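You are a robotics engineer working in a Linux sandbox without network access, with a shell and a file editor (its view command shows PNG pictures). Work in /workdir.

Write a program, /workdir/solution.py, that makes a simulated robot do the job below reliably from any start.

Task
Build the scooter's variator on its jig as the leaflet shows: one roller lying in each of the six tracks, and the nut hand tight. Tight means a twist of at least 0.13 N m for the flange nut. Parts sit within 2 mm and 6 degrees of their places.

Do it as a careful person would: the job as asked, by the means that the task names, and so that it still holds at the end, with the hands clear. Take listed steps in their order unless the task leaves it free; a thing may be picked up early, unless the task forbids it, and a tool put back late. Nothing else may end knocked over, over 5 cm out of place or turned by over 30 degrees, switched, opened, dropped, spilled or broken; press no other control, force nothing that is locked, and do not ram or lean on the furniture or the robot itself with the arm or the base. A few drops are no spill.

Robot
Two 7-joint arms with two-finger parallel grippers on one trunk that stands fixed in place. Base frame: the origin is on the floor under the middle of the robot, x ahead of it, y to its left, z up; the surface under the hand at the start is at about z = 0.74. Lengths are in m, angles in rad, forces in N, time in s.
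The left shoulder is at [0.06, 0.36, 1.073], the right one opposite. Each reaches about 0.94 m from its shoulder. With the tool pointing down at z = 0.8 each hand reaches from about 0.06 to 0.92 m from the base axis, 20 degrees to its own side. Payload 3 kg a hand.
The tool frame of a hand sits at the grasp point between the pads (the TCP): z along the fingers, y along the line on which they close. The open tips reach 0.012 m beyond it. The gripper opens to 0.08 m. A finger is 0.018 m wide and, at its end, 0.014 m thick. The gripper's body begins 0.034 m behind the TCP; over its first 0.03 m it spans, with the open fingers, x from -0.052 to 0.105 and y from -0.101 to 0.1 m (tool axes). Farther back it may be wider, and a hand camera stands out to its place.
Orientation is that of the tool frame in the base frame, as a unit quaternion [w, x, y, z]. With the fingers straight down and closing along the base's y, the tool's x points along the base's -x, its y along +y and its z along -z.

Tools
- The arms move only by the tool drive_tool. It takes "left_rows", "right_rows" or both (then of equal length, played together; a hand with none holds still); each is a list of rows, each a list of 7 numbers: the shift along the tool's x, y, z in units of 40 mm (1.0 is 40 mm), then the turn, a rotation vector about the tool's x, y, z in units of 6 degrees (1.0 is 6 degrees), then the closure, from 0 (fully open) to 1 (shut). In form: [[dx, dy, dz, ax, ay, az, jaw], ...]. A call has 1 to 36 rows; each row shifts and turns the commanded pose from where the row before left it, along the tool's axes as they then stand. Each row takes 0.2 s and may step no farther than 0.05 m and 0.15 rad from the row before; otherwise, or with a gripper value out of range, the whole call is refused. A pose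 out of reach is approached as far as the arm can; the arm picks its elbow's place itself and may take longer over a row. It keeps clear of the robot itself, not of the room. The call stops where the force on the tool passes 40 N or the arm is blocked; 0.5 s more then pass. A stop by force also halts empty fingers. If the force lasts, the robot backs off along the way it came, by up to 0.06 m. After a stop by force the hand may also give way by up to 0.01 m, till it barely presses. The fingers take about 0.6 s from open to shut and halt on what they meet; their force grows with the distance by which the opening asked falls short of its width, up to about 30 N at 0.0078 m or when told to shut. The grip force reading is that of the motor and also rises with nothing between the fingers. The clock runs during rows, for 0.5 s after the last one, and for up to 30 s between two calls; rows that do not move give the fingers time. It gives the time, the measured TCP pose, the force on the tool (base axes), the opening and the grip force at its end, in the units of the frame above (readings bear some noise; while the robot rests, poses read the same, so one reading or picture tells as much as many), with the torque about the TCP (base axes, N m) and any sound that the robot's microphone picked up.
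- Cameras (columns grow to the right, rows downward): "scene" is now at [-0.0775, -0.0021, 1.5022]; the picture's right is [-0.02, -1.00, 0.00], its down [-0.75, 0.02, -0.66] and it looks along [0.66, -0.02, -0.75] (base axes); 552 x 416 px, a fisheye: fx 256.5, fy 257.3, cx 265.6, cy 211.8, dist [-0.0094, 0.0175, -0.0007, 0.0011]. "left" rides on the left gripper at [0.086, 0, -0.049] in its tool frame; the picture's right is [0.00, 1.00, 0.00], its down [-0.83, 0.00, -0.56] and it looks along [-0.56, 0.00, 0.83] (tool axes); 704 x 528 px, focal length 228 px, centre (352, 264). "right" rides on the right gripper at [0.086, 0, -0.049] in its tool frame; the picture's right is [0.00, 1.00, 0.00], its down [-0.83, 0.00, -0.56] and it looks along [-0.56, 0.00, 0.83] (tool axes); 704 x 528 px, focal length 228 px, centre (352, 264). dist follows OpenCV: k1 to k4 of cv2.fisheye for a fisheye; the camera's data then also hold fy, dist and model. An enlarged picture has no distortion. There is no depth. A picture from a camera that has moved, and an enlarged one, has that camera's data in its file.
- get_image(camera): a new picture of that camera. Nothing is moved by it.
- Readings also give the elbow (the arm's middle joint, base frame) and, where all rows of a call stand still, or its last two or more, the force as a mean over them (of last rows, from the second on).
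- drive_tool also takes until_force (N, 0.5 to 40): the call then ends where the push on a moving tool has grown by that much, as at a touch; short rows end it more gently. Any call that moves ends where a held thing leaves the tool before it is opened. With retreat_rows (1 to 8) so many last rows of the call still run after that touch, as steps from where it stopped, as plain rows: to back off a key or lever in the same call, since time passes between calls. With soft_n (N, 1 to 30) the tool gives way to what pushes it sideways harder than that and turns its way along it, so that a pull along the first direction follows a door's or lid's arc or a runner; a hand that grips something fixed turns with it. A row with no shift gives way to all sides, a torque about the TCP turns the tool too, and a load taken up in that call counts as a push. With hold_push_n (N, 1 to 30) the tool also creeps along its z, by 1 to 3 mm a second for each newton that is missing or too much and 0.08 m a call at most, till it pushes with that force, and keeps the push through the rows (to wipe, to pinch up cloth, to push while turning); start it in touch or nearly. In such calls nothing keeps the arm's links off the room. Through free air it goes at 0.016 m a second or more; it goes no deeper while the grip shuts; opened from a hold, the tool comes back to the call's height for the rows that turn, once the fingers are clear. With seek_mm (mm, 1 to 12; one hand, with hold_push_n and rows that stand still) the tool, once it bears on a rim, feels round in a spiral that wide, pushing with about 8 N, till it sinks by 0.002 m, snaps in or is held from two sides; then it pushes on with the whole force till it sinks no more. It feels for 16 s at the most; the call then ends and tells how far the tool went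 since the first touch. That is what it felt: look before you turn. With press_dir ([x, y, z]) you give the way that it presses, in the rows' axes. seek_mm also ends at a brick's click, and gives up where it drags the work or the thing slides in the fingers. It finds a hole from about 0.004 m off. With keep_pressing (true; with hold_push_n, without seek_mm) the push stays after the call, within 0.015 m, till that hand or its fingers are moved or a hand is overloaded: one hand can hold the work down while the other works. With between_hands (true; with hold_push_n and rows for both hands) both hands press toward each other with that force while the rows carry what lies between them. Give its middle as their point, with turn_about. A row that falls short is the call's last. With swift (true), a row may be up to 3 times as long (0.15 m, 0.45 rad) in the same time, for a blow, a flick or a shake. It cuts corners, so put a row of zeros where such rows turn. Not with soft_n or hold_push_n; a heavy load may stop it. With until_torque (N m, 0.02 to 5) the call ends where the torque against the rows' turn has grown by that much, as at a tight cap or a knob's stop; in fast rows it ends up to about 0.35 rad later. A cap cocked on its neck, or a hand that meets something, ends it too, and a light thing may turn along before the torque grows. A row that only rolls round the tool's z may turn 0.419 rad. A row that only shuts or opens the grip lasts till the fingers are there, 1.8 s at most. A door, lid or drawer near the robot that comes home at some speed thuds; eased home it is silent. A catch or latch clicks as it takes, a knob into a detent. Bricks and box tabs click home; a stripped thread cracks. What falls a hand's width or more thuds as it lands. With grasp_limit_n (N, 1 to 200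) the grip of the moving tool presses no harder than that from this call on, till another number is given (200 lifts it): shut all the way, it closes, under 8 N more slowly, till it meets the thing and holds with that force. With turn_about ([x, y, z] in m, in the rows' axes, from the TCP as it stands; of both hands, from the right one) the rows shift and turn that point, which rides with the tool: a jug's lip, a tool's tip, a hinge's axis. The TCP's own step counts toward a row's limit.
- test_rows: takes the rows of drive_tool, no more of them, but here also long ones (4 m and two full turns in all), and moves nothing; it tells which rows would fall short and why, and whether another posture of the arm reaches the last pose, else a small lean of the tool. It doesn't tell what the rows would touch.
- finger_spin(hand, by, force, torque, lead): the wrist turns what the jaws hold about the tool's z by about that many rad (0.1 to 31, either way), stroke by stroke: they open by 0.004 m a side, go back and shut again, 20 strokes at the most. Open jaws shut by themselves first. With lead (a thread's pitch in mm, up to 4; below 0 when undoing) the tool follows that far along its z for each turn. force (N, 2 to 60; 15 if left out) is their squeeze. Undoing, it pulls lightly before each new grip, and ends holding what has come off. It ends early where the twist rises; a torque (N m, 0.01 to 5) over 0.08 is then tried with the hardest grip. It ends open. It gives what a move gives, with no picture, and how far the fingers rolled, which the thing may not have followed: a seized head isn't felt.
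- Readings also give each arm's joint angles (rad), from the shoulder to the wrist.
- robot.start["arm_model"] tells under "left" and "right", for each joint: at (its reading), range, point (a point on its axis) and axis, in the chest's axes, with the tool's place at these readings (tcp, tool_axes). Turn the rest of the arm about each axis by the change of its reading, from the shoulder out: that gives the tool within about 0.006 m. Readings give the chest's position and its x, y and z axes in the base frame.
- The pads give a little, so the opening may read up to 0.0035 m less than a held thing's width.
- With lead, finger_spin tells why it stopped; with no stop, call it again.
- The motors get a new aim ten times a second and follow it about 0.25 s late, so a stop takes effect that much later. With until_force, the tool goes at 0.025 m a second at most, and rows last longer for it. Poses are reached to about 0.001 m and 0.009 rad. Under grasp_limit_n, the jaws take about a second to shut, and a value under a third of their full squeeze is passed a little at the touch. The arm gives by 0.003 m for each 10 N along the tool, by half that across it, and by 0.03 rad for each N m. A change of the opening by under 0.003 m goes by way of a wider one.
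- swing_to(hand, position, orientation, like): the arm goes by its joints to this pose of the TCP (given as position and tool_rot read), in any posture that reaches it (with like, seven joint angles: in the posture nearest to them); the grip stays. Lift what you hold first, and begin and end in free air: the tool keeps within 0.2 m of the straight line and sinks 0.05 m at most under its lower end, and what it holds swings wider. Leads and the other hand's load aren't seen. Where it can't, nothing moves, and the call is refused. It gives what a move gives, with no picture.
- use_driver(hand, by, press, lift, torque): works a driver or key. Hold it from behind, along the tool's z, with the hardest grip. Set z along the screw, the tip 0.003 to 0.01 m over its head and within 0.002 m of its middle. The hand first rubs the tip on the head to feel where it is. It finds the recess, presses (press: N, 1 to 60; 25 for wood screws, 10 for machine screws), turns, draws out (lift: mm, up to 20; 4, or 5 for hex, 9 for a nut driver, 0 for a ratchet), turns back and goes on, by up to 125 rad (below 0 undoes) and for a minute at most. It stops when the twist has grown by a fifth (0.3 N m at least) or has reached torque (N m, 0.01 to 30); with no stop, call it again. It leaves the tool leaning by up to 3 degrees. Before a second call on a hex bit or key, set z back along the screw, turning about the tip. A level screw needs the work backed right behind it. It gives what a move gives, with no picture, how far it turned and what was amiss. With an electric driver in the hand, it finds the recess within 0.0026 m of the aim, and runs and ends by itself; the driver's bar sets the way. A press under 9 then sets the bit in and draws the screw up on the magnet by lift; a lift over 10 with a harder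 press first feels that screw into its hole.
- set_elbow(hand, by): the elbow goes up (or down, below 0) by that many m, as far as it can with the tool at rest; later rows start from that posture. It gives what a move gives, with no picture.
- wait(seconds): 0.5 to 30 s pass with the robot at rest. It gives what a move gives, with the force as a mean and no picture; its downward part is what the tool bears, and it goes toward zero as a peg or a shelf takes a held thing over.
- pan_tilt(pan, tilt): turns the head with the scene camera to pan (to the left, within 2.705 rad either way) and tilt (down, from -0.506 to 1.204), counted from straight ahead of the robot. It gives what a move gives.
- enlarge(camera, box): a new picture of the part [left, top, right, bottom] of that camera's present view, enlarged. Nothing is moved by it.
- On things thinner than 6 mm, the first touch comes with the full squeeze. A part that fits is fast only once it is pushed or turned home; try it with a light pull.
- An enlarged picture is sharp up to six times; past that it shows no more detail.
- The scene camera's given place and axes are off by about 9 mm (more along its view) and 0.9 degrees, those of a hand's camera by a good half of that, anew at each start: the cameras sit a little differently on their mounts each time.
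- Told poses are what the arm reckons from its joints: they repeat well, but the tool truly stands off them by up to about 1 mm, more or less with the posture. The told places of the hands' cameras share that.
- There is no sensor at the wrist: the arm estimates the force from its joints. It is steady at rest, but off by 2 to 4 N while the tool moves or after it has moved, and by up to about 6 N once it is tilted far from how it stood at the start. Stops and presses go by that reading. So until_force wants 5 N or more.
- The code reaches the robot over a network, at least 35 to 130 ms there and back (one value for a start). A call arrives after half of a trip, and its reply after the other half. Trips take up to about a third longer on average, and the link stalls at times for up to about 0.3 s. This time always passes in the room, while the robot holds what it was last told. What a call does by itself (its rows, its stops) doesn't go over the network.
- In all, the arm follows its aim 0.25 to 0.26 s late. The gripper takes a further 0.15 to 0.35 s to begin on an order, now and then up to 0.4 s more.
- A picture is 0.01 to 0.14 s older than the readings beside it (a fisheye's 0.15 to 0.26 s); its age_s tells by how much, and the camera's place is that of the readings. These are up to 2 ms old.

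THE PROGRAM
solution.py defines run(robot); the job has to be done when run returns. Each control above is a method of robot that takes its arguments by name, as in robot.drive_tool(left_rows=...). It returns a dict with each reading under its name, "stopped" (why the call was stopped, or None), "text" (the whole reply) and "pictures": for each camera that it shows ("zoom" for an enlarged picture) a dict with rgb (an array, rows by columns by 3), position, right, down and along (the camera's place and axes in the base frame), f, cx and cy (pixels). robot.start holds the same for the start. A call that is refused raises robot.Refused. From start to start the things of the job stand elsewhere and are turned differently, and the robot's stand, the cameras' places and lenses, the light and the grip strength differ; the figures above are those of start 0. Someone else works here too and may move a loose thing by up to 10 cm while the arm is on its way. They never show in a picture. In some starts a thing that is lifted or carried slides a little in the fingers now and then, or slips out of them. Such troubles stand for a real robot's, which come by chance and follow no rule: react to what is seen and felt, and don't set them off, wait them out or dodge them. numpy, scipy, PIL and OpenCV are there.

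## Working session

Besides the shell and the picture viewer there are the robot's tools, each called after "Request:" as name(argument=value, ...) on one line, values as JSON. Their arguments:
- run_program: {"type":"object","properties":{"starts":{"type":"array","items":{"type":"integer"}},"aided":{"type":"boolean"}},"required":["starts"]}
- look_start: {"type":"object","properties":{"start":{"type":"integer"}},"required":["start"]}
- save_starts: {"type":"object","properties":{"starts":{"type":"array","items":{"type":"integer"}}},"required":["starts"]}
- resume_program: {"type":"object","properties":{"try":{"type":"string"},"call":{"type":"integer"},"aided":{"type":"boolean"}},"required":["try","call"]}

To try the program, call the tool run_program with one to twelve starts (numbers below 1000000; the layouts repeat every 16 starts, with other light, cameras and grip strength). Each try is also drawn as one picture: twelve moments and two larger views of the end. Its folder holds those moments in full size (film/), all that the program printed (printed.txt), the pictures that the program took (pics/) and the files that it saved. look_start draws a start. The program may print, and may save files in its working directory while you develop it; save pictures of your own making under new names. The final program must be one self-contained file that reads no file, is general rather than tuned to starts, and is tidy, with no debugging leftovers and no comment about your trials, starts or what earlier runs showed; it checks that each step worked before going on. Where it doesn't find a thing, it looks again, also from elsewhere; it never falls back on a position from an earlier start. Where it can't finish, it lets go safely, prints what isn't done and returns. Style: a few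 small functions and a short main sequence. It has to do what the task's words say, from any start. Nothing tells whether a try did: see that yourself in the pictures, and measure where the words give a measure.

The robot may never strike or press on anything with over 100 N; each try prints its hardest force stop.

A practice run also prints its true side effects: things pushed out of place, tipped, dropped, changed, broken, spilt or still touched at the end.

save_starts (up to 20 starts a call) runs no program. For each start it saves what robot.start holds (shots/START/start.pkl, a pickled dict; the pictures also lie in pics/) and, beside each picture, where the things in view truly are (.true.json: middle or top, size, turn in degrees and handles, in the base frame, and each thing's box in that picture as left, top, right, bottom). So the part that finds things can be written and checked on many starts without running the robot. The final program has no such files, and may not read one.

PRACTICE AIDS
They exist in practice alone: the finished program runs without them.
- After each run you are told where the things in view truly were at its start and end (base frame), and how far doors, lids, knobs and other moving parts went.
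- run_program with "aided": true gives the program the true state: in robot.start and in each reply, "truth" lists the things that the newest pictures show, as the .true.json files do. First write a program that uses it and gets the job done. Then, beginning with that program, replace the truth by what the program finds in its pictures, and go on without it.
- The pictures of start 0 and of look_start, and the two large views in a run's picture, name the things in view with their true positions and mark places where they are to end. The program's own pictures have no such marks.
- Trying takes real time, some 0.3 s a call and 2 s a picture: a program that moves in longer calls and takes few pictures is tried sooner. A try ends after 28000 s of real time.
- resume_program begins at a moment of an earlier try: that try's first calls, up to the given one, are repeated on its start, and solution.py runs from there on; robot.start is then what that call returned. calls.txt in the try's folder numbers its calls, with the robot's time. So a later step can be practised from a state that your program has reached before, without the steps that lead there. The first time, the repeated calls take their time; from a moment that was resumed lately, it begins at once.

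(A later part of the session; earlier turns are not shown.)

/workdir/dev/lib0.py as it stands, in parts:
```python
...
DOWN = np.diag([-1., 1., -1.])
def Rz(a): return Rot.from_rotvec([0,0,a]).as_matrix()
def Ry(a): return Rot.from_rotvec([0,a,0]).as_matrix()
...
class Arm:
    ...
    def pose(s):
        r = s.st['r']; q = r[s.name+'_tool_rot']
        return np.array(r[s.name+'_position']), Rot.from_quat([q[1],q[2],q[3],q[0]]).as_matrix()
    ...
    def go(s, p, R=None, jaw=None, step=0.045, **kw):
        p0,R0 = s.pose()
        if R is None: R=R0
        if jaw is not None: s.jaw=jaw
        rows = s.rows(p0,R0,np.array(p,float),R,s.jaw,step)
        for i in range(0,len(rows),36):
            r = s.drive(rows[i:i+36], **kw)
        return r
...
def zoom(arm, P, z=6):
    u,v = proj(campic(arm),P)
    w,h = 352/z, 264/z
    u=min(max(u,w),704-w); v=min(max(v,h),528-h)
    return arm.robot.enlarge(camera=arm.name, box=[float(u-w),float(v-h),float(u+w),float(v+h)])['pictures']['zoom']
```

Request:
run_program(starts=[0])

```text
start 0: the program ran to its end; ended at 17 s after 20 calls; force stops 0; side effects: none; picture: runs/004_start0/film.png
truly, at the start (base frame, m): dark shim middle [0.554, 0.353, 0.763], turned -86.0 degrees; steel sleeve middle [0.658, 0.434, 0.754], turned 30.0 degrees; sliding sheave middle [0.656, 0.33, 0.771], turned -86.0 degrees; ramp plate middle [0.661, 0.195, 0.77], turned -86.0 degrees; bright washer middle [0.563, 0.224, 0.763], turned -86.0 degrees; roller weight middle [0.511, -0.388, 0.748], turned 154.0 degrees; roller weight middle [0.524, -0.195, 0.748], turned -29.0 degrees; roller weight middle [0.606, -0.306, 0.76], turned 102.0 degrees; roller weight middle [0.739, -0.196, 0.76], turned 149.0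 degrees; roller weight middle [0.52, -0.35, 0.748], turned 170.0 degrees; roller weight middle [0.706, -0.304, 0.76], turned 156.0 degrees; guide bush middle [0.564, -0.299, 0.759], turned 157.0 degrees; guide bush middle [0.671, -0.122, 0.747], turned -77.0 degrees; guide bush middle [0.551, -0.096, 0.747], turned 28.0 degrees; flange nut middle [0.614, 0.061, 0.747], turned -14.0 degrees; roller board middle [0.64, -0.285, 0.749], turned -90.0 degrees
truly, at the end (base frame, m): dark shim middle [0.554, 0.353, 0.763], turned -86.0 degrees; steel sleeve middle [0.658, 0.434, 0.754], turned 30.0 degrees; sliding sheave middle [0.656, 0.33, 0.771], turned -86.0 degrees; ramp plate middle [0.661, 0.195, 0.77], turned -86.0 degrees; bright washer middle [0.563, 0.224, 0.763], turned -86.0 degrees; roller weight middle [0.511, -0.388, 0.748], turned 154.0 degrees; roller weight middle [0.524, -0.195, 0.748], turned -29.0 degrees; roller weight middle [0.606, -0.306, 0.76], turned 102.0 degrees; roller weight middle [0.739, -0.196, 0.76], turned 149.0 degrees; roller weight middle [0.52, -0.35, 0.748], turned 170.0 degrees; roller weight middle [0.706, -0.304, 0.76], turned 156.0 degrees; guide bush middle [0.564, -0.299, 0.759], turned 157.0 degrees; guide bush middle [0.671, -0.122, 0.747], turned -77.0 degrees; guide bush middle [0.551, -0.096, 0.747], turned 28.0 degrees; flange nut middle [0.614, 0.061, 0.747], turned -14.0 degrees; white wiping cloth middle [0.828, 0.521, 0.763], its own corners [[0.842, 0.43, 0.741], [0.854, 0.515, 0.741], [0.835, 0.605, 0.741], [0.825, 0.448, 0.749]], 18% lying open
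: [-0.024, 0.852]
time: 11.8
left_position: [0.6335, 0.2252, 0.8633]
left_tool_rot: [-0.001, 0.003, 1.0, 0.001]
left_wrist_force: [-0.7, -0.1, -0.3]
left_wrist_torque: [0.11, -0.25, 0.02]
left_width: 0.08
left_gripper_force: 0.2
left_joint angles: [0.073, 0.426, 0.157, 2.073, -0.11, 0.651, 0.3]
left_elbow: [0.2631, 0.3321, 1.327]
right_position: [0.5381, -0.2446, 1.1268]
right_tool_rot: [0.0, 0.0, 1.0, 0.0]
right_wrist_force: [0.6, -0.7, -0.8]
right_wrist_torque: [-0.02, 0.03, -0.05]
right_width: 0.08
right_gripper_force: 0.0
right_joint angles: [0.117, -0.206, 0.112, 2.154, 0.024, 1.192, 0.216]
right_elbow: [0.0742, -0.3489, 1.399]
left joints allow a turn about the tool's z of: [4.538, -2.443]
chest position: [0.0, -0.0002, 1.0729]
chest axes: [[1.0, 0.0, 0.0], [0.0, 1.0, 0.0], [0.0, 0.0, 1.0]]
head pan, tilt: [-0.024, 0.852]
time: 13.4
left_position: [0.6837, 0.0611, 0.847]
left_tool_rot: [-0.001, 0.002, 1.0, 0.002]
left_wrist_force: [-1.3, 0.9, -0.2]
left_wrist_torque: [-0.16, -0.21, 0.08]
left_width: 0.08
left_gripper_force: 0.0
left_joint angles: [0.279, 0.723, 0.197, 1.616, -0.18, 0.824, 0.548]
left_elbow: [0.3149, 0.2699, 1.2569]
right_position: [0.5379, -0.2452, 1.1271]
right_tool_rot: [0.0, 0.001, 1.0, 0.0]
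right_wrist_force: [1.1, -0.4, -0.1]
right_wrist_torque: [0.1, 0.12, -0.02]
right_width: 0.08
right_gripper_force: 0.1
right_joint angles: [0.117, -0.206, 0.112, 2.155, 0.024, 1.192, 0.216]
right_elbow: [0.0742, -0.3489, 1.399]
left joints allow a turn about the tool's z of: [4.538, -2.094]
chest position: [0.0, -0.0003, 1.0729]
chest axes: [[1.0, -0.0001, 0.0], [0.0001, 1.0, 0.0002], [0.0, -0.0002, 1.0]]
head pan, tilt: [-0.024, 0.852]
time: 16.7
left_position: [0.726, 0.4326, 0.8523]
left_tool_rot: [-0.001, -0.002, 1.0, -0.004]
left_wrist_force: [-0.5, 0.7, 0.5]
left_wrist_torque: [-0.03, -0.11, -0.05]
left_width: 0.08
left_gripper_force: 0.1
left_joint angles: [-0.216, 0.646, 0.119, 1.726, -0.091, 0.778, -0.052]
left_elbow: [0.3122, 0.4051, 1.2762]
right_position: [0.5378, -0.2447, 1.127]
right_tool_rot: [0.0, 0.0, 1.0, 0.0]
right_wrist_force: [1.3, 0.3, -0.2]
right_wrist_torque: [0.09, 0.11, -0.14]
right_width: 0.08
right_gripper_force: 0.1
right_joint angles: [0.117, -0.206, 0.112, 2.155, 0.024, 1.192, 0.216]
right_elbow: [0.0742, -0.3489, 1.399]
left joints allow a turn about the tool's z of: [4.014, -2.618]
chest position: [0.0, 0.0, 1.0729]
chest axes: [[1.0, 0.0, 0.0], [0.0, 1.0, 0.0], [0.0, 0.0, 1.0]]
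head pan, tilt: [-0.024, 0.852]
```

```bash
cd /workdir; head -24 runs/004_start0/printed.txt; ls runs/004_start0/pics/*.png | xargs -n1 basename | tr '\n' ' '; cat > dev/mont.py <<'E'
import sys, cv2, numpy as np
# usage: mont.py out cols width files...
out, cols, w = sys.argv[1], int(sys.argv[2]), int(sys.argv[3])
ims=[]
for f in sys.argv[4:]:
    im=cv2.imread(f); h=int(w*0.75)
    s=min(w/im.shape[1],h/im.shape[0]); im=cv2.resize(im,None,fx=s,fy=s,interpolation=cv2.INTER_AREA)
    c=np.zeros((h,w,3),np.uint8); c[:min(h,im.shape[0]),:min(w,im.shape[1])]=im[:h,:w]
    lab='/'.join(f.split('/')[-3::2]) if 'runs/' in f or 'shots/' in f else f.split('/')[-1]
    cv2.putText(c,lab[:-4],(3,12),0,0.4,(0,255,255),1); ims.append(c)
while len(ims)%cols: ims.append(np.zeros_like(ims[0]))
cv2.imwrite(out,np.vstack([np.hstack(ims[i:i+cols]) for i in range(0,len(ims),cols)]))
E
cd runs/004_start0/pics; python3 /workdir/dev/mont.py /tmp/m.png 2 704 00[3-8]_zoom.png
```

```text
time: 2.9
left_position: [0.7204, 0.0208, 1.0199]
left_tool_rot: [0.075, 0.002, 0.997, -0.001]
left_wrist_force: [-0.8, -0.7, -0.3]
left_wrist_torque: [0.09, -0.14, 0.0]
left_width: 0.08
left_gripper_force: 0.0
left_joint angles: [0.33, 0.592, 0.209, 1.398, -0.216, 1.038, 0.592]
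left_elbow: [0.285, 0.265, 1.29]
right_position: [0.5384, -0.2444, 1.1266]
right_tool_rot: [0.0, 0.0, 1.0, 0.0]
right_wrist_force: [0.0, -0.4, 0.3]
right_wrist_torque: [0.03, -0.13, -0.13]
right_width: 0.08
right_gripper_force: 0.1
right_joint angles: [0.117, -0.204, 0.112, 2.154, 0.024, 1.192, 0.216]
right_elbow: [0.0752, -0.3489, 1.3991]
left joints allow a turn about the tool's z of: [4.538, -1.571]
chest position: [0.0, -0.0001, 1.0729]
chest axes: [[1.0, 0.0, 0.0], [0.0, 1.0, 0.0], [0.0, 0.0, 1.0]]
head pan, tilt: [-0.024, 0.852] dict_keys([]) dict_keys(['stopped', 'text', 'time', 'left_position', 'left_tool_rot', 'left_wrist_force', 'left_wrist_torque', 'left_width', 'left_gripper_force', 'left_joint angles', 'left_elbow', 'right_position', 'right_tool_rot', 'right_wrist_force', 'right_wrist_torque', 'right_width', 'right_gripper_force', 'right_joint angles', 'right_elbow', "left joints allow a turn about the tool's z of", 'chest position', 'chest axes', 'head pan, tilt', 'pictures'])
time: 6.6
left_position: [0.7245, 0.3287, 0.8806]
left_tool_rot: [0.002, -0.003, 1.0, -0.001]
000_left.png 000_right.png 000_scene.png 002_left.png 003_zoom.png 004_zoom.png 005_zoom.png 006_zoom.png 007_zoom.png 008_zoom.png 011_zoom.png 013_zoom.png 015_zoom.png 018_zoom.png 020_zoom.png 022_zoom.png 
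```

View /tmp/m.png

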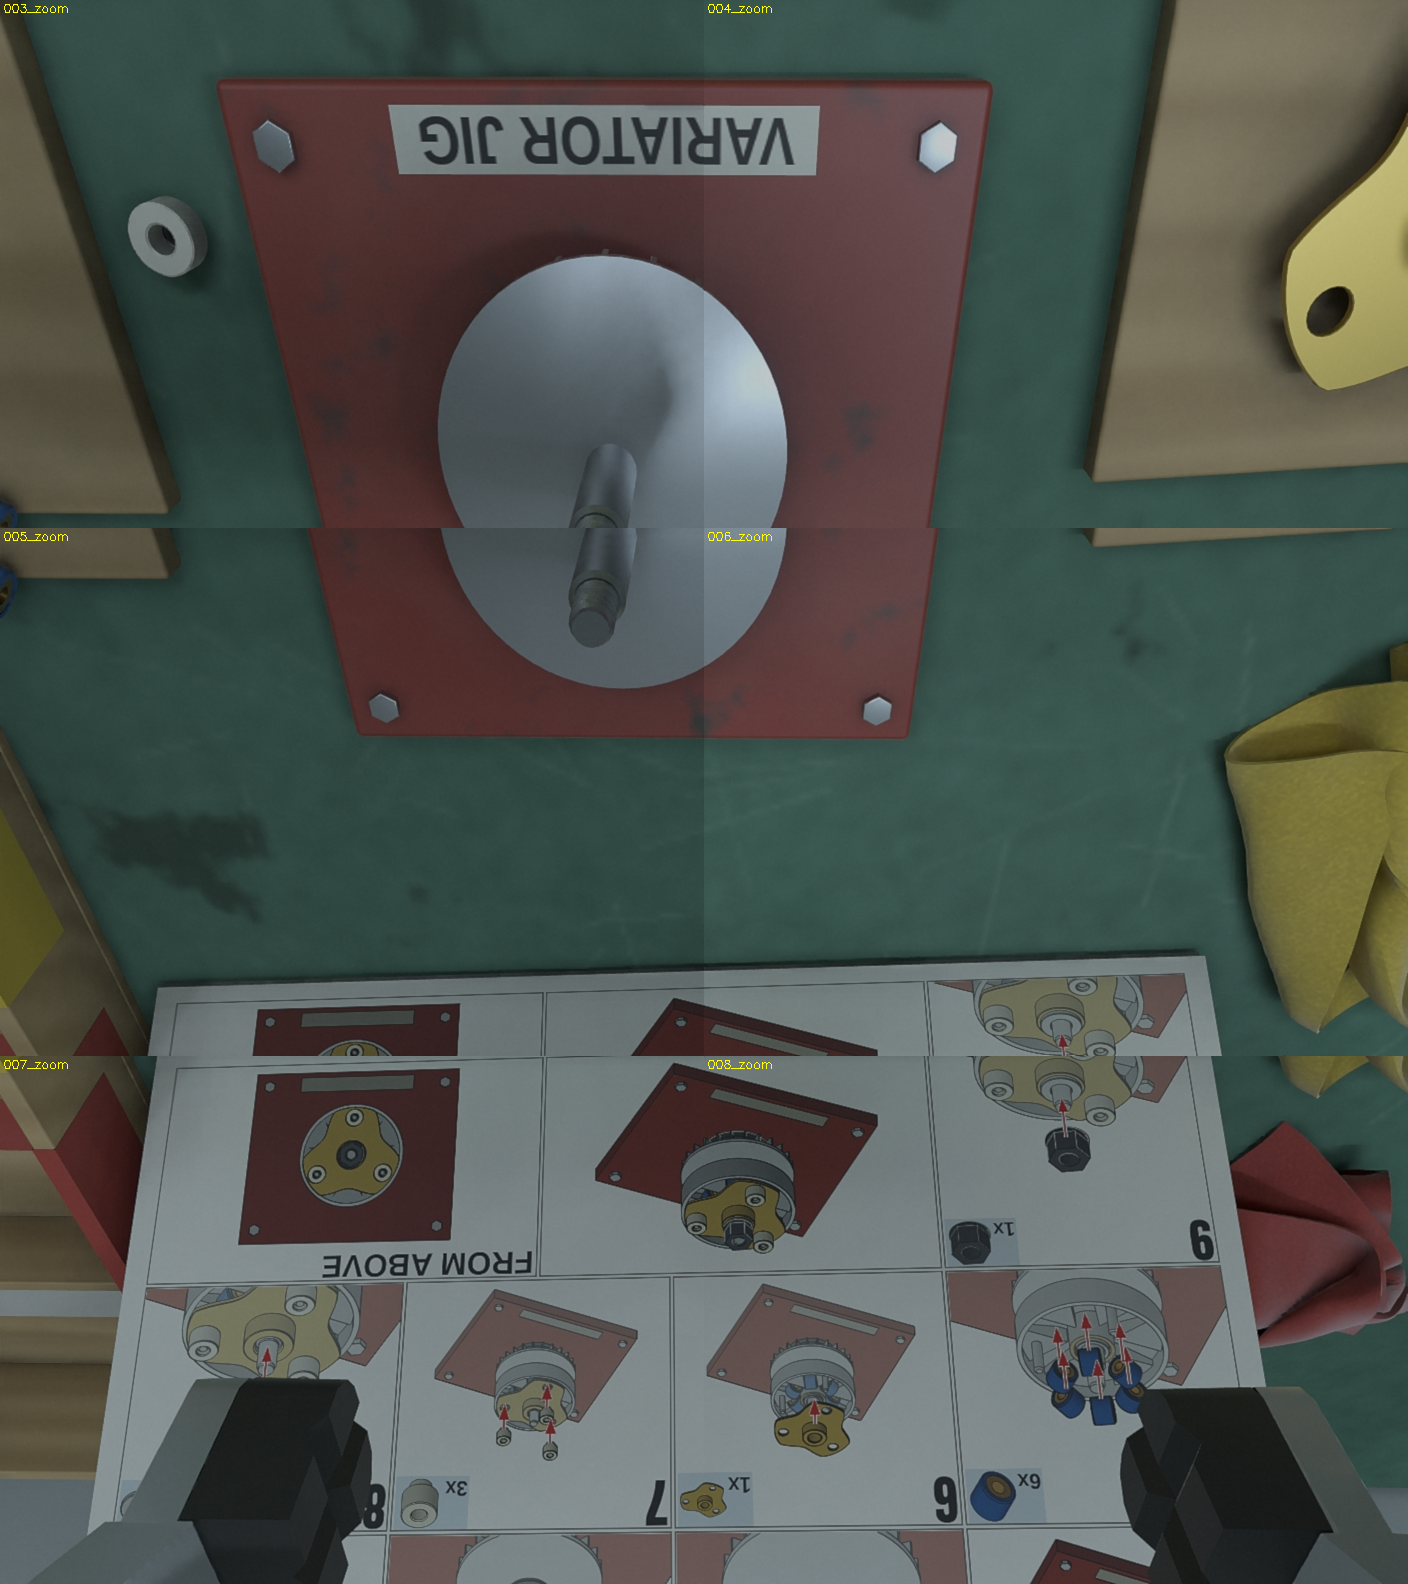

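```bash
cd /workdir/runs/004_start0/pics; python3 /workdir/dev/mont.py /tmp/m.png 2 640 011_zoom.png 013_zoom.png 015_zoom.png 018_zoom.png 020_zoom.png 022_zoom.png
```

```text
(no output)
```

View /tmp/m.png

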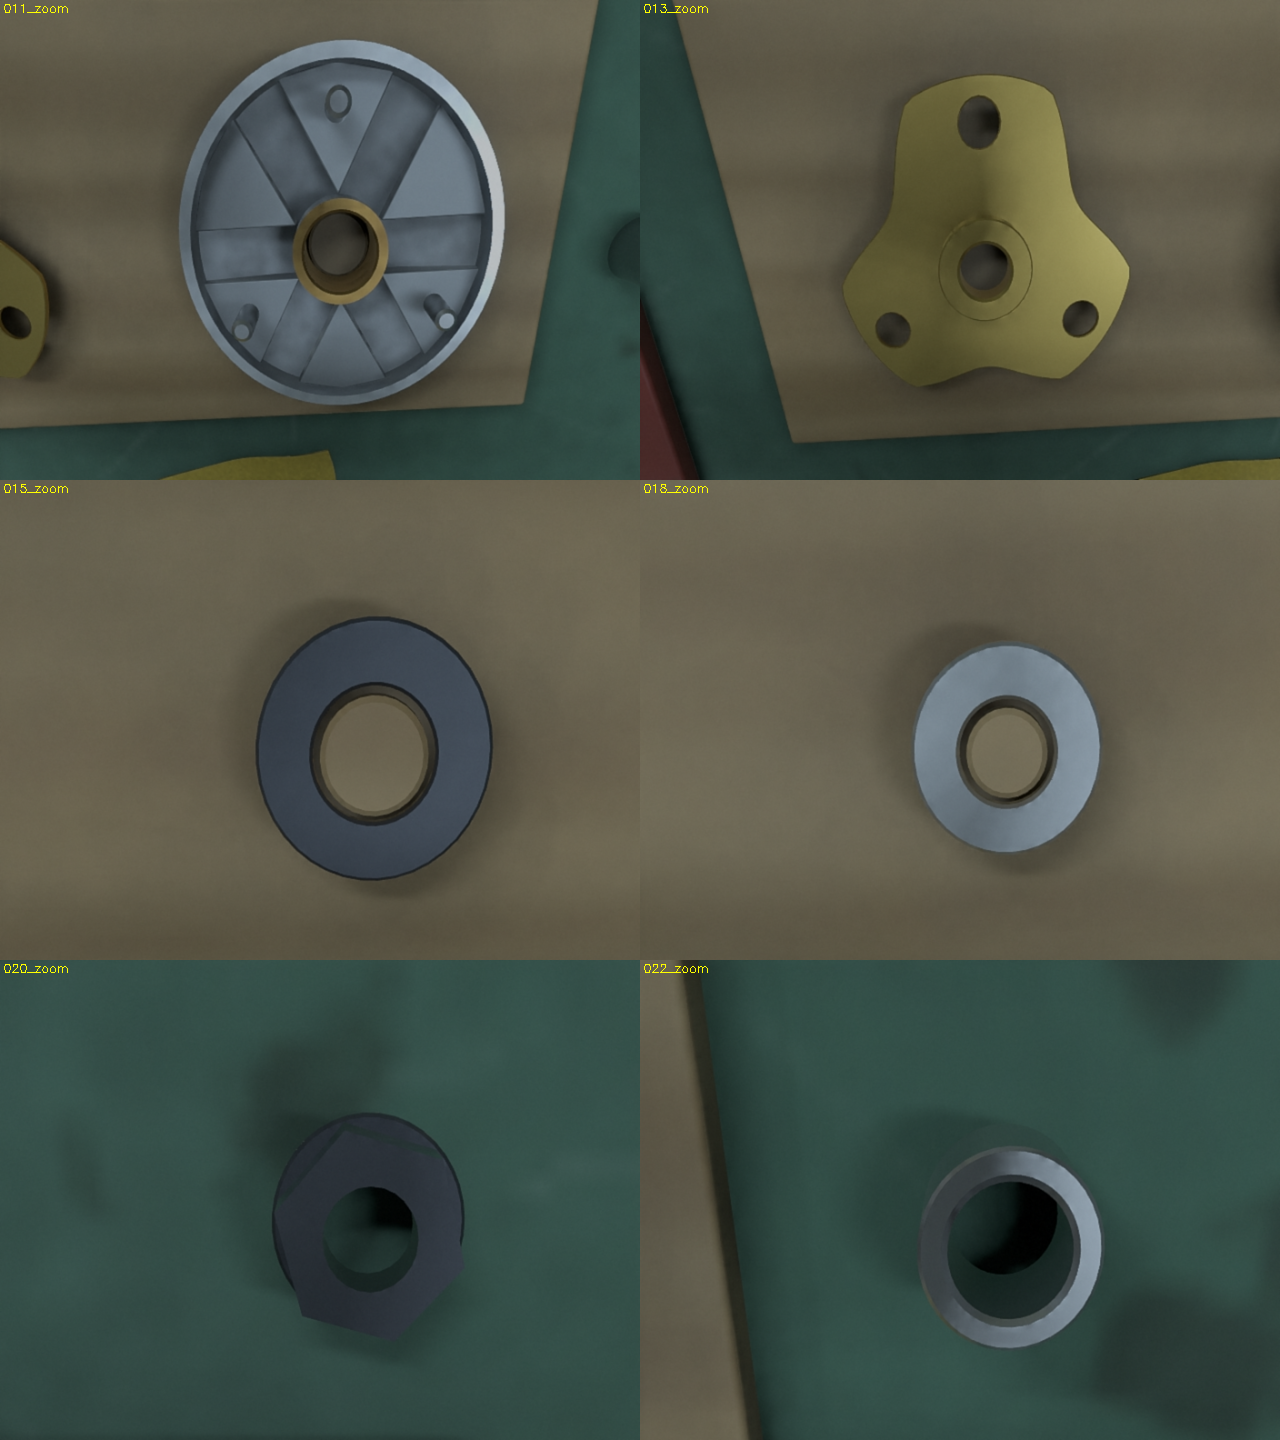

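```bash
cd /workdir; cat > dev/topview.py <<'E'
import pickle, numpy as np, cv2, json, sys
def proj(pic,P):
    d=P-pic['position']; x,y,z=d@pic['right'],d@pic['down'],d@pic['along']
    if pic.get('model')=='fisheye':
        r=np.hypot(x,y); th=np.arctan2(r,z); k=pic['dist']
        td=th*(1+k[0]*th**2+k[1]*th**4+k[2]*th**6+k[3]*th**8)
        return pic['cx']+pic['f']*td*x/r, pic['cy']+pic['fy']*td*y/r
    return pic['cx']+pic['f']*x/z, pic['cy']+pic['f']*y/z
xs=np.arange(1.1,0.4,-0.002); ys=np.arange(0.65,-0.7,-0.002)
X,Y=np.meshgrid(xs,ys,indexing='ij'); P=np.stack([X,Y,np.full_like(X,0.75)],-1)
ims=[]
for s in range(16):
    st=pickle.load(open(f'shots/{s}/start.pkl','rb'))
    out=[]
    for c in ['left','right']:
        pic=st['pictures'][c]; u,v=proj(pic,P)
        out.append(cv2.remap(pic['rgb'],u.astype('f4'),v.astype('f4'),cv2.INTER_CUBIC))
    im=np.where((Y>(st['left_position'][1]+st['right_position'][1])/2)[...,None],out[0],out[1])
    pic=st['pictures']['scene']; u,v=proj(pic,P); sc=cv2.remap(pic['rgb'],u.astype('f4'),v.astype('f4'),cv2.INTER_CUBIC)
    f=sc.astype(float); red=(f[...,0]>1.35*f[...,1])&(f[...,0]>1.3*f[...,2])&(X<0.92)&(abs(Y)<0.3)
    n,lab,stats,cen=cv2.connectedComponentsWithStats(cv2.morphologyEx(red.astype('u1'),cv2.MORPH_CLOSE,np.ones((5,5))))
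    k=1+np.argmax(stats[1:,4]); x0,y0,w,h,_=stats[k]
    jx,jy=1.1-(y0+h/2)*0.002,0.65-(x0+w/2)*0.002
    print(s,'jig~',round(jx,3),round(jy,3),w*2,h*2,'dL',round(np.hypot(jx-.06,jy-.36),3),'dR',round(np.hypot(jx-.06,jy+.36),3),st['left_position'],st['right_position'],st['head pan, tilt'],st['pictures']['left']['f'],st['pictures']['right']['f'])
    im=np.ascontiguousarray(im[...,::-1]); cv2.putText(im,str(s),(5,20),0,0.7,(0,255,255),2)
    ims.append(im)
for k in range(2):
    cv2.imwrite(f'/tmp/top{k}.png',np.vstack([np.hstack(ims[8*k+i:8*k+i+2]) for i in range(0,8,2)]))
E
python3 dev/topview.py
```

```text
0 jig~ 0.725 -0.011 174 154 dL 0.761 dR 0.751 [0.5051, 0.2484, 1.1326] [0.5384, -0.2447, 1.1268] [-0.024, 0.852] 227.5 227.5
1 jig~ 0.769 -0.011 178 158 dL 0.8 dR 0.79 [0.5365, 0.1604, 1.0459] [0.4823, -0.2589, 1.0416] [-0.08, 0.709] 227.5 227.5
2 jig~ 0.769 -0.068 180 162 dL 0.828 dR 0.767 [0.6605, 0.1029, 1.1297] [0.5387, -0.3396, 1.0708] [-0.136, 0.607] 227.5 227.5
3 jig~ 0.813 -0.006 176 158 dL 0.837 dR 0.832 [0.5679, 0.1713, 1.0344] [0.5962, -0.3516, 1.1186] [0.264, 0.632] 227.5 227.5
4 jig~ 0.809 0.036 176 154 dL 0.816 dR 0.847 [0.5938, 0.2754, 1.1308] [0.4978, -0.1665, 1.1207] [-0.187, 0.866] 227.5 227.5
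5 jig~ 0.718 0.0 180 160 dL 0.75 dR 0.75 [0.5742, 0.2742, 1.0893] [0.5496, -0.2424, 1.11] [0.112, 0.684] 227.5 227.5
6 jig~ 0.822 -0.094 176 156 dL 0.887 dR 0.807 [0.625, 0.1217, 1.1009] [0.5078, -0.3615, 1.115] [0.258, 0.686] 227.5 227.5
7 jig~ 0.646 0.029 174 152 dL 0.673 dR 0.703 [0.5032, 0.1856, 1.134] [0.4957, -0.192, 1.0487] [0.045, 0.855] 227.5 227.5
8 jig~ 0.72 -0.1 176 156 dL 0.804 dR 0.709 [0.653, 0.1368, 1.1001] [0.4923, -0.355, 1.0407] [-0.044, 0.944] 227.5 227.5
9 jig~ 0.858 0.004 176 124 dL 0.874 dR 0.877 [0.5406, 0.1928, 1.0934] [0.4527, -0.2612, 1.0354] [-0.33, 0.319] 227.5 227.5
10 jig~ 0.83 -0.105 182 160 dL 0.9 dR 0.811 [0.5853, 0.0959, 1.1128] [0.5538, -0.3667, 1.0981] [-0.066, 0.831] 227.5 227.5
11 jig~ 0.692 -0.092 180 160 dL 0.777 dR 0.686 [0.6437, 0.2145, 1.0473] [0.5422, -0.4038, 1.0838] [-0.148, 0.906] 227.5 227.5
12 jig~ 0.795 -0.144 172 154 dL 0.891 dR 0.766 [0.4062, 0.0551, 1.1043] [0.6035, -0.3272, 1.0706] [0.035, 0.677] 227.5 227.5
13 jig~ 0.856 -0.091 178 128 dL 0.915 dR 0.84 [0.4232, 0.5702, 1.1202] [0.444, -0.308, 1.1111] [-0.4, 0.595] 227.5 227.5
14 jig~ 0.696 -0.148 180 156 dL 0.814 dR 0.67 [0.4083, 0.0446, 1.0782] [0.5704, -0.3925, 1.0817] [-0.002, 0.892] 227.5 227.5
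15 jig~ 0.766 -0.016 176 156 dL 0.8 dR 0.785 [0.6563, 0.2214, 1.0489] [0.5102, -0.2335, 1.0517] [-0.159, 0.745] 227.5 227.5
```

View /tmp/top0.png

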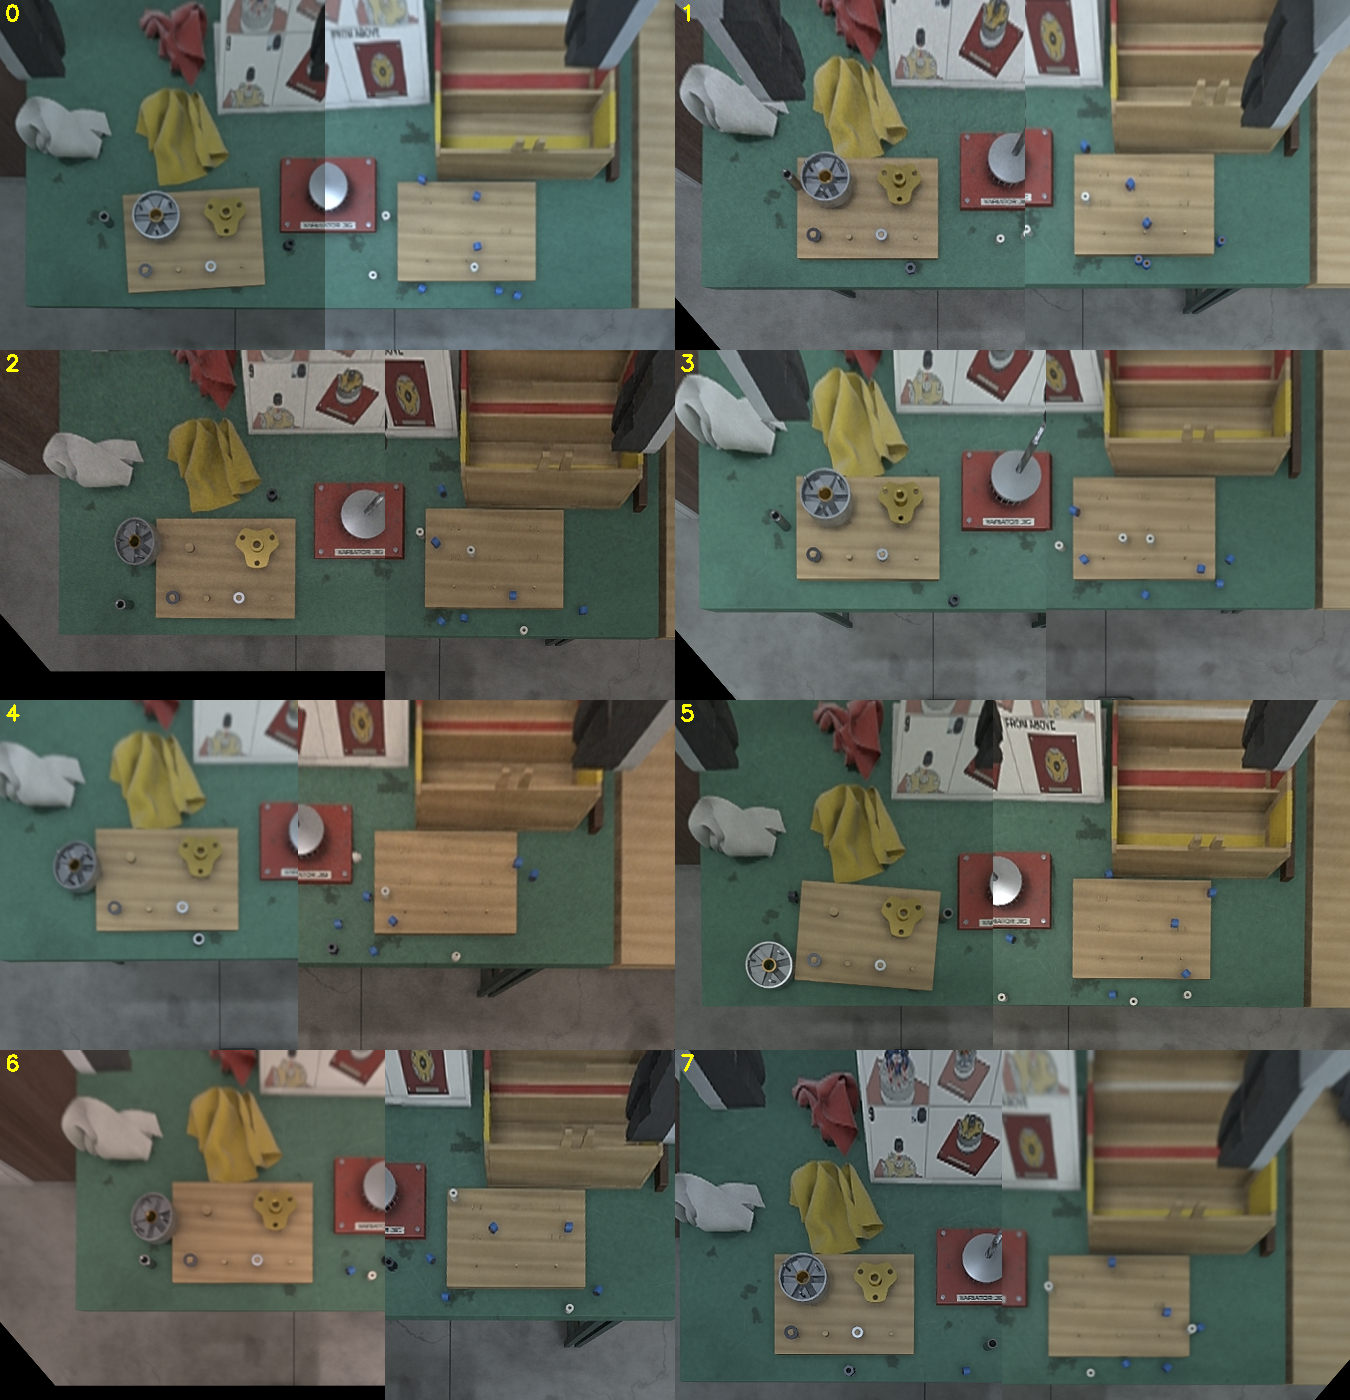

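View /tmp/top1.png

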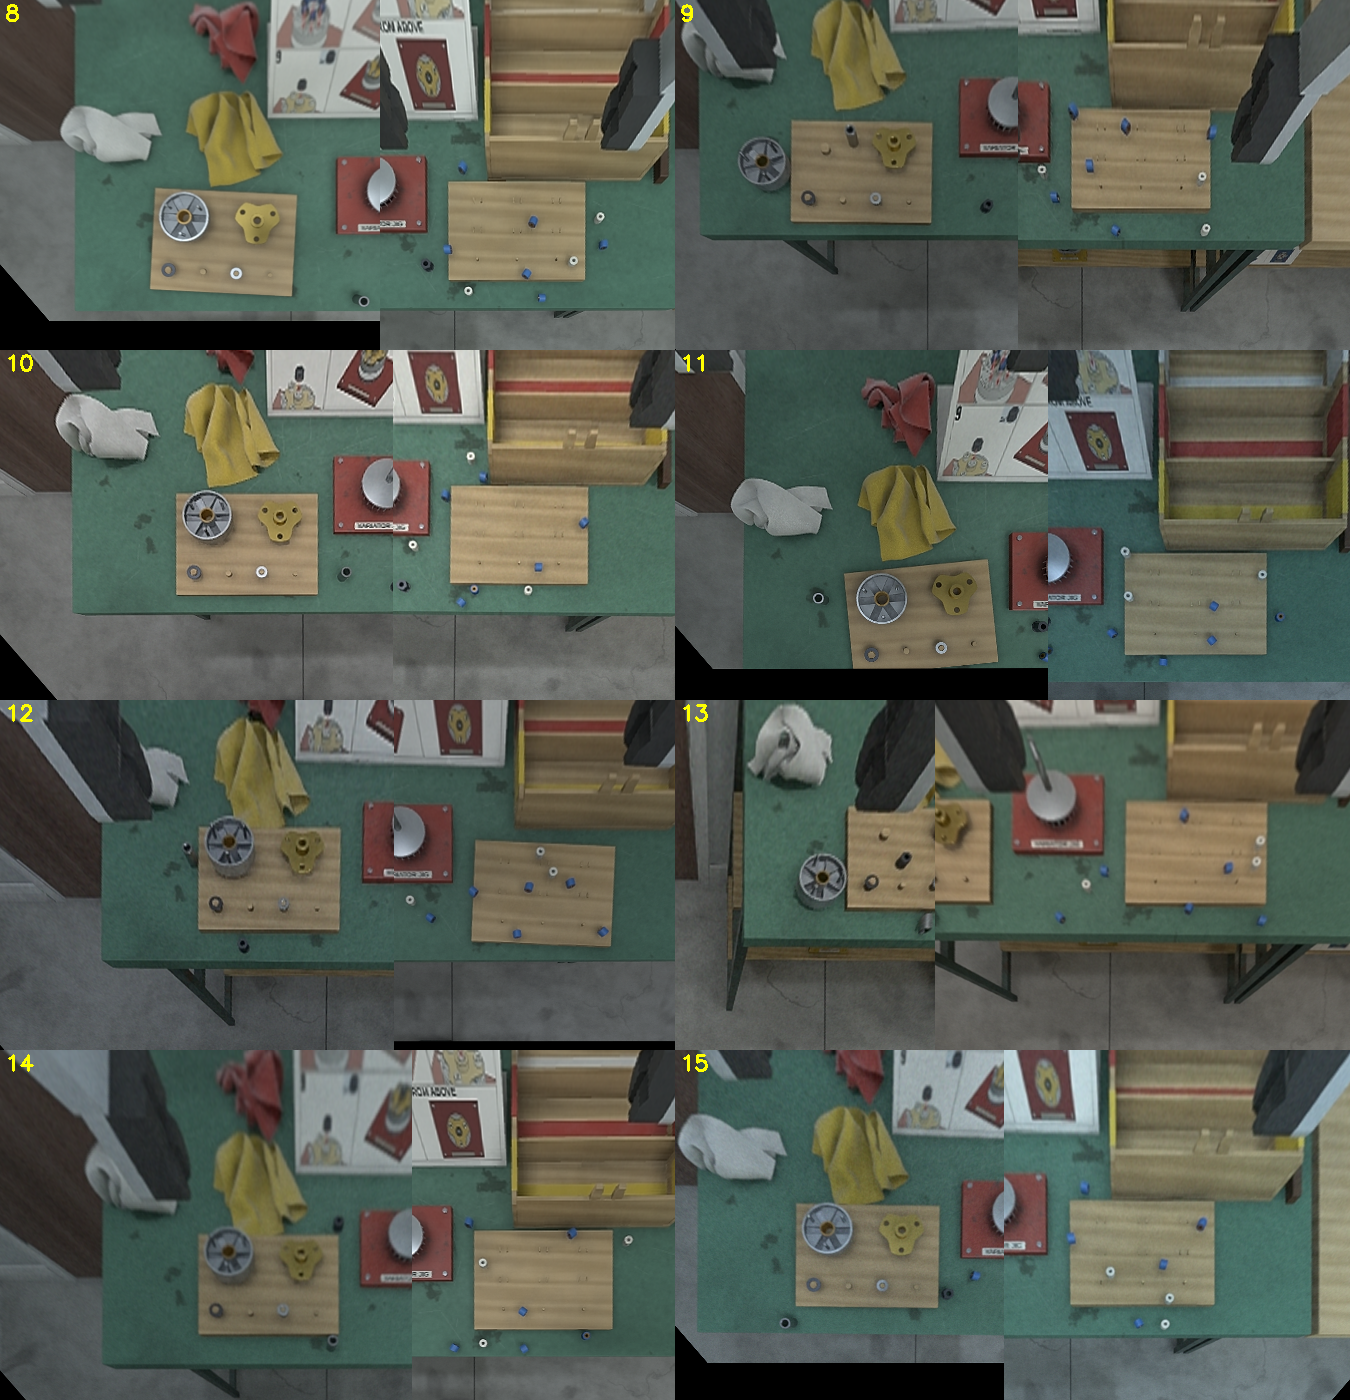

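```bash
cd /workdir; python3 - <<'E'
import pickle, numpy as np
np.set_printoptions(precision=4,suppress=True,linewidth=160)
for s in range(6):
    st=pickle.load(open(f'shots/{s}/start.pkl','rb'))
    for h in ['left','right']:
        m=st['arm_model'][h]; R=np.array(m['tool_axes']).T; p=np.array(m['tcp'])+st['chest position']
        pic=st['pictures'][h]
        print(s,h,R.T@(pic['position']-p),R.T@pic['along'],R.T@pic['right'],p-st[h+'_position'], m['range'][6])
E
cat dev/lib0.py > solution.py; cat >> solution.py <<'E'
LOG=[]
def view(arm,P,yaw,tilt,elev,dist,z,tag):
    # tool yaw about vertical, tilt (+ = camera side up), ray elevation
    R=Rz(np.radians(yaw))@Ry(np.radians(tilt))@DOWN
    d=Rz(np.radians(yaw))@np.array([np.cos(np.radians(elev)),0,-np.sin(np.radians(elev))])
    p=np.array(P)-dist*d-R@[0.086,0,-0.049]
    p0,R0=arm.pose()
    zs=max(p[2],p0[2],0.9)
    arm.go([p0[0],p0[1],zs]); 
    y0=getattr(arm,'yaw',0)
    if abs(yaw-y0)>100: arm.go([(p[0]+p0[0])/2,(p[1]+p0[1])/2,zs],Rz(np.radians((yaw+y0)/2))@DOWN)
    arm.yaw=yaw
    arm.go([p[0],p[1],zs],R); r=arm.go(p,R)
    r=arm.robot.wait(seconds=0.5); arm.st['r']=r
    pic=zoom(arm,P,z)
    print(tag,np.round(p,3),np.round((arm.pose()[0]-p)*1000,1),r['stopped'])
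    LOG.append((tag,arm.name,pic,{k:v for k,v in r.items() if k!='pictures'}))
def run(robot):
    st={'r':robot.start}
    L,R=Arm(robot,'left',st),Arm(robot,'right',st)
    J=[0.715,-0.01,0.78]
    for a in [(0,0,80,0.2),(0,0,50,0.22),(0,25,85,0.2),(0,-20,60,0.24),(-50,0,70,0.2),(50,0,70,0.22),(-100,0,80,0.2),(-150,0,85,0.2),(-150,30,90,0.2)]:
        view(L,J,*a,1.3,'cal')
    view(L,[0.72,-0.01,0.8],0,0,18,0.21,4,'jig')
    view(L,[0.72,-0.01,0.8],-50,0,35,0.16,3,'jig')
    S=[0.656,0.33,0.775]
    for a in [(0,0,25,0.18),(-30,0,45,0.13),(30,0,45,0.13),(0,20,88,0.13),(-90,0,30,0.16)]:
        view(L,S,*a,3,'sheave')
    S=[0.661,0.195,0.77]
    for a in [(0,0,25,0.18),(0,20,88,0.12),(40,0,40,0.13)]:
        view(L,S,*a,3,'plate')
    view(L,[0.554,0.353,0.76],0,0,24,0.18,6,'shim')
    view(L,[0.563,0.224,0.76],0,0,24,0.18,6,'washer')
    view(L,[0.614,0.061,0.747],0,0,26,0.18,6,'nut')
    view(L,[0.658,0.434,0.754],-40,0,30,0.18,6,'sleeve')
    L.go([0.5,0.25,1.0],DOWN)
    for a in [(0,0,80,0.2),(0,0,50,0.22),(0,25,85,0.2),(0,-20,60,0.24),(50,0,70,0.2),(-50,0,70,0.22),(100,0,80,0.2),(150,0,85,0.2),(150,30,90,0.2)]:
        view(R,J,*a,1.3,'cal')
    view(R,[0.551,-0.096,0.747],0,0,25,0.18,6,'bush')
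    view(R,[0.551,-0.096,0.747],0,0,80,0.11,6,'bush')
    view(R,[0.524,-0.195,0.748],61,0,35,0.14,6,'roller')
    view(R,[0.524,-0.195,0.748],-119,0,35,0.14,6,'roller')
    view(R,[0.78,-0.3,0.8],0,0,15,0.3,1.5,'box')
    # look at the other hand
    R.go([0.55,-0.12,1.05],DOWN)
    for P,Rm in [([0.55,0.12,0.97],Rz(-np.pi/2)@Ry(-0.6)@DOWN)]:
        L.go([0.55,0.2,1.0],Rm); L.go(P+np.array([0,0,0.04]),Rm); st['r']=robot.wait(seconds=0.5)
        LOG.append(('hand','left',zoom(L,[0.55,-0.12,1.08],2),{k:v for k,v in st['r'].items() if k!='pictures'}))
        R.go([0.55,-0.12,1.05],Rz(np.pi/2)@DOWN); st['r']=robot.wait(seconds=0.5)
        LOG.append(('hand','left',zoom(L,[0.55,-0.12,1.08],2),{k:v for k,v in st['r'].items() if k!='pictures'}))
        R.go([0.55,-0.12,1.05],jaw=0.8); st['r']=robot.wait(seconds=1)
        LOG.append(('hand','left',zoom(L,[0.55,-0.12,1.06],6),{k:v for k,v in st['r'].items() if k!='pictures'}))
        R.go([0.55,-0.12,1.05],DOWN); st['r']=robot.wait(seconds=1)
        LOG.append(('hand','left',zoom(L,[0.55,-0.12,1.06],6),{k:v for k,v in st['r'].items() if k!='pictures'}))
    pickle.dump(LOG,open('geo.pkl','wb'))
E
```

```text
0 left [ 0.0854 -0.0001 -0.0492] [-0.5615  0.0005  0.8274] [ 0.0006  1.     -0.0001] [ 0.0001  0.     -0.0001] [-3.64774, 2.07694]
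0 right [ 0.0868  0.001  -0.0495] [-0.5617  0.0002  0.8273] [0.0006 1.     0.0002] [-0.0001 -0.0002  0.    ] [-3.64774, 2.07694]
1 left [ 0.0869 -0.0002 -0.0492] [-0.5621 -0.0008  0.8271] [-0.0006  1.      0.0005] [ 0.0002 -0.0002  0.    ] [-3.64774, 2.07694]
1 right [ 0.0852 -0.0007 -0.0496] [-0.562  -0.0005  0.8271] [-0.0006  1.      0.0003] [ 0.0001 -0.0001 -0.0001] [-3.64774, 2.07694]
2 left [ 0.0868  0.0005 -0.0492] [-0.5628 -0.0002  0.8266] [0.0004 1.     0.0005] [ 0.     -0.0001 -0.0001] [-3.64774, 2.07694]
2 right [ 0.0859 -0.0009 -0.0498] [-0.5629 -0.0003  0.8266] [0.0005 1.     0.0006] [-0.0001  0.     -0.0004] [-3.64774, 2.07694]
3 left [ 0.0866  0.0005 -0.0489] [-0.5611 -0.0001  0.8277] [-0.0003  1.     -0.    ] [ 0.0002 -0.0004  0.0003] [-3.64774, 2.07694]
3 right [ 0.085  -0.001  -0.0494] [-0.5611 -0.0003  0.8278] [-0.0005  1.     -0.    ] [-0.0005 -0.0004  0.0001] [-3.64774, 2.07694]
4 left [ 0.0858  0.0004 -0.0488] [-0.5628  0.0002  0.8266] [0.0004 1.     0.0001] [0.0001 0.0001 0.0002] [-3.64774, 2.07694]
4 right [ 0.0871  0.0001 -0.0494] [-0.5626 -0.      0.8267] [0.0004 1.     0.0002] [0.0002 0.0002 0.0002] [-3.64774, 2.07694]
5 left [ 0.0858  0.0007 -0.049 ] [-0.562   0.0015  0.8271] [ 0.0005  1.     -0.0015] [-0.0002 -0.0001  0.    ] [-3.64774, 2.07694]
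5 right [ 0.0865 -0.0004 -0.0494] [-0.5623  0.0013  0.8271] [ 0.0003  1.     -0.0014] [ 0.     -0.0002  0.0001] [-3.64774, 2.07694]
```

Request:
run_program(starts=[0])

```text
start 0: the program ran to its end; ended at 245 s after 206 calls; force stops 0; side effects: none; picture: runs/005_start0/film.png
truly, at the start (base frame, m): dark shim middle [0.554, 0.353, 0.763], turned -86.0 degrees; steel sleeve middle [0.658, 0.434, 0.754], turned 30.0 degrees; sliding sheave middle [0.656, 0.33, 0.771], turned -86.0 degrees; ramp plate middle [0.661, 0.195, 0.77], turned -86.0 degrees; bright washer middle [0.563, 0.224, 0.763], turned -86.0 degrees; roller weight middle [0.511, -0.388, 0.748], turned 154.0 degrees; roller weight middle [0.524, -0.195, 0.748], turned -29.0 degrees; roller weight middle [0.606, -0.306, 0.76], turned 102.0 degrees; roller weight middle [0.739, -0.196, 0.76], turned 149.0 degrees; roller weight middle [0.52, -0.35, 0.748], turned 170.0 degrees; roller weight middle [0.706, -0.304, 0.76], turned 156.0 degrees; guide bush middle [0.564, -0.299, 0.759], turned 157.0 degrees; guide bush middle [0.671, -0.122, 0.747], turned -77.0 degrees; guide bush middle [0.551, -0.096, 0.747], turned 28.0 degrees; flange nut middle [0.614, 0.061, 0.747], turned -14.0 degrees; roller board middle [0.64, -0.285, 0.749], turned -90.0 degrees
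truly, at the end (base frame, m): dark shim middle [0.554, 0.353, 0.763], turned -86.0 degrees; steel sleeve middle [0.658, 0.434, 0.754], turned 30.0 degrees; sliding sheave middle [0.656, 0.33, 0.771], turned -86.0 degrees; ramp plate middle [0.661, 0.195, 0.77], turned -86.0 degrees; bright washer middle [0.563, 0.224, 0.763], turned -86.0 degrees; roller weight middle [0.511, -0.388, 0.748], turned 154.0 degrees; roller weight middle [0.524, -0.195, 0.748], turned -29.0 degrees; roller weight middle [0.606, -0.306, 0.76], turned 102.0 degrees; roller weight middle [0.739, -0.196, 0.76], turned 149.0 degrees; roller weight middle [0.52, -0.35, 0.748], turned 170.0 degrees; roller weight middle [0.706, -0.304, 0.76], turned 156.0 degrees; guide bush middle [0.564, -0.299, 0.759], turned 157.0 degrees; guide bush middle [0.671, -0.122, 0.747], turned -77.0 degrees; guide bush middle [0.551, -0.096, 0.747], turned 28.0 degrees; flange nut middle [0.614, 0.061, 0.747], turned -14.0 degrees; sheave board middle [0.621, 0.257, 0.753], turned -86.0 degrees
cal [ 0.766 -0.01   0.928] [0.3 0.2 0.3] None
cal [ 0.66 -0.01  0.9 ] [-0.5  0.4  0.1] None
cal [ 0.755 -0.01   0.898] [-36.9   1.1   1.7] None
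cal [ 0.693 -0.01   0.971] [ 0.6 -0.9 -0. ] None
cal [ 0.726 -0.023  0.919] [0.2 0.7 0.1] None
cal [ 0.722 -0.002  0.938] [ 0.1 -0.2 -0. ] None
cal [ 0.706 -0.06   0.928] [-0.5 -0.1 -0.6] None
cal [ 0.656 -0.044  0.93 ] [ 0.2  0.1 -0.2] None
cal [ 0.672 -0.035  0.895] [-0.8  0.2  0.3] None
jig [ 0.606 -0.01   0.816] [0.1 0.3 0. ] None
jig [0.691 0.025 0.843] [-0.4 -0.1  0. ] None
sheave [0.579 0.33  0.802] [ 0.1 -0.1 -0.1] None
sheave [0.651 0.333 0.818] [-0.6 -0.1 -0.5] None
sheave [0.651 0.327 0.818] [-0.2  0.1  0.2] None
sheave [0.716 0.33  0.829] [0.2 0.3 0. ] None
sheave [0.656 0.383 0.806] [ 0.3  0.6 -0.4] None
plate [0.584 0.195 0.797] [ 0.4 -0.1  0.2] None
plate [0.721 0.195 0.814] [0.1 0.2 0.8] None
plate [0.651 0.186 0.805] [-0.2 -1.3  0.5] None
shim [0.476 0.353 0.784] [ 0.   0.7 -0.3] None
washer [0.485 0.224 0.784] [ 0.2 -0.9  0.4] None
nut [0.538 0.061 0.777] [ 0.7  0.5 -0.1] None
sleeve [0.604 0.479 0.795] [0.2 0.2 0.6] None
cal [ 0.766 -0.01   0.928] [0.1 0.2 0.3] None
cal [ 0.66 -0.01  0.9 ] [-1.1 -0.5  0.2] None
cal [ 0.755 -0.01   0.898] [-32.1  -0.7   2. ] None
cal [ 0.693 -0.01   0.971] [ 0.4 -0.2  0.2] None
cal [0.726 0.003 0.919] [ 0.6  0.4 -0.2] None
cal [ 0.722 -0.018  0.938] [-0.7 -0.2 -0.1] None
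cal [0.706 0.04  0.928] [-0.8  0.2 -0.1] None
cal [0.656 0.024 0.93 ] [ 0.6 -0.1 -0.5] None
cal [0.672 0.015 0.895] [-0.5  0.2  0.1] None
bush [ 0.474 -0.096  0.774] [ 0.3 -1.   0.3] None
bush [ 0.618 -0.096  0.806] [ 0.4 -0.4  0.1] None
roller [ 0.51  -0.22   0.779] [ 0.4 -0.6 -0.1] None
roller [ 0.538 -0.17   0.779] [-0.5  0.  -0.2] None
box [ 0.576 -0.3    0.829] [ 0.6 -0.2 -0.2] None
```

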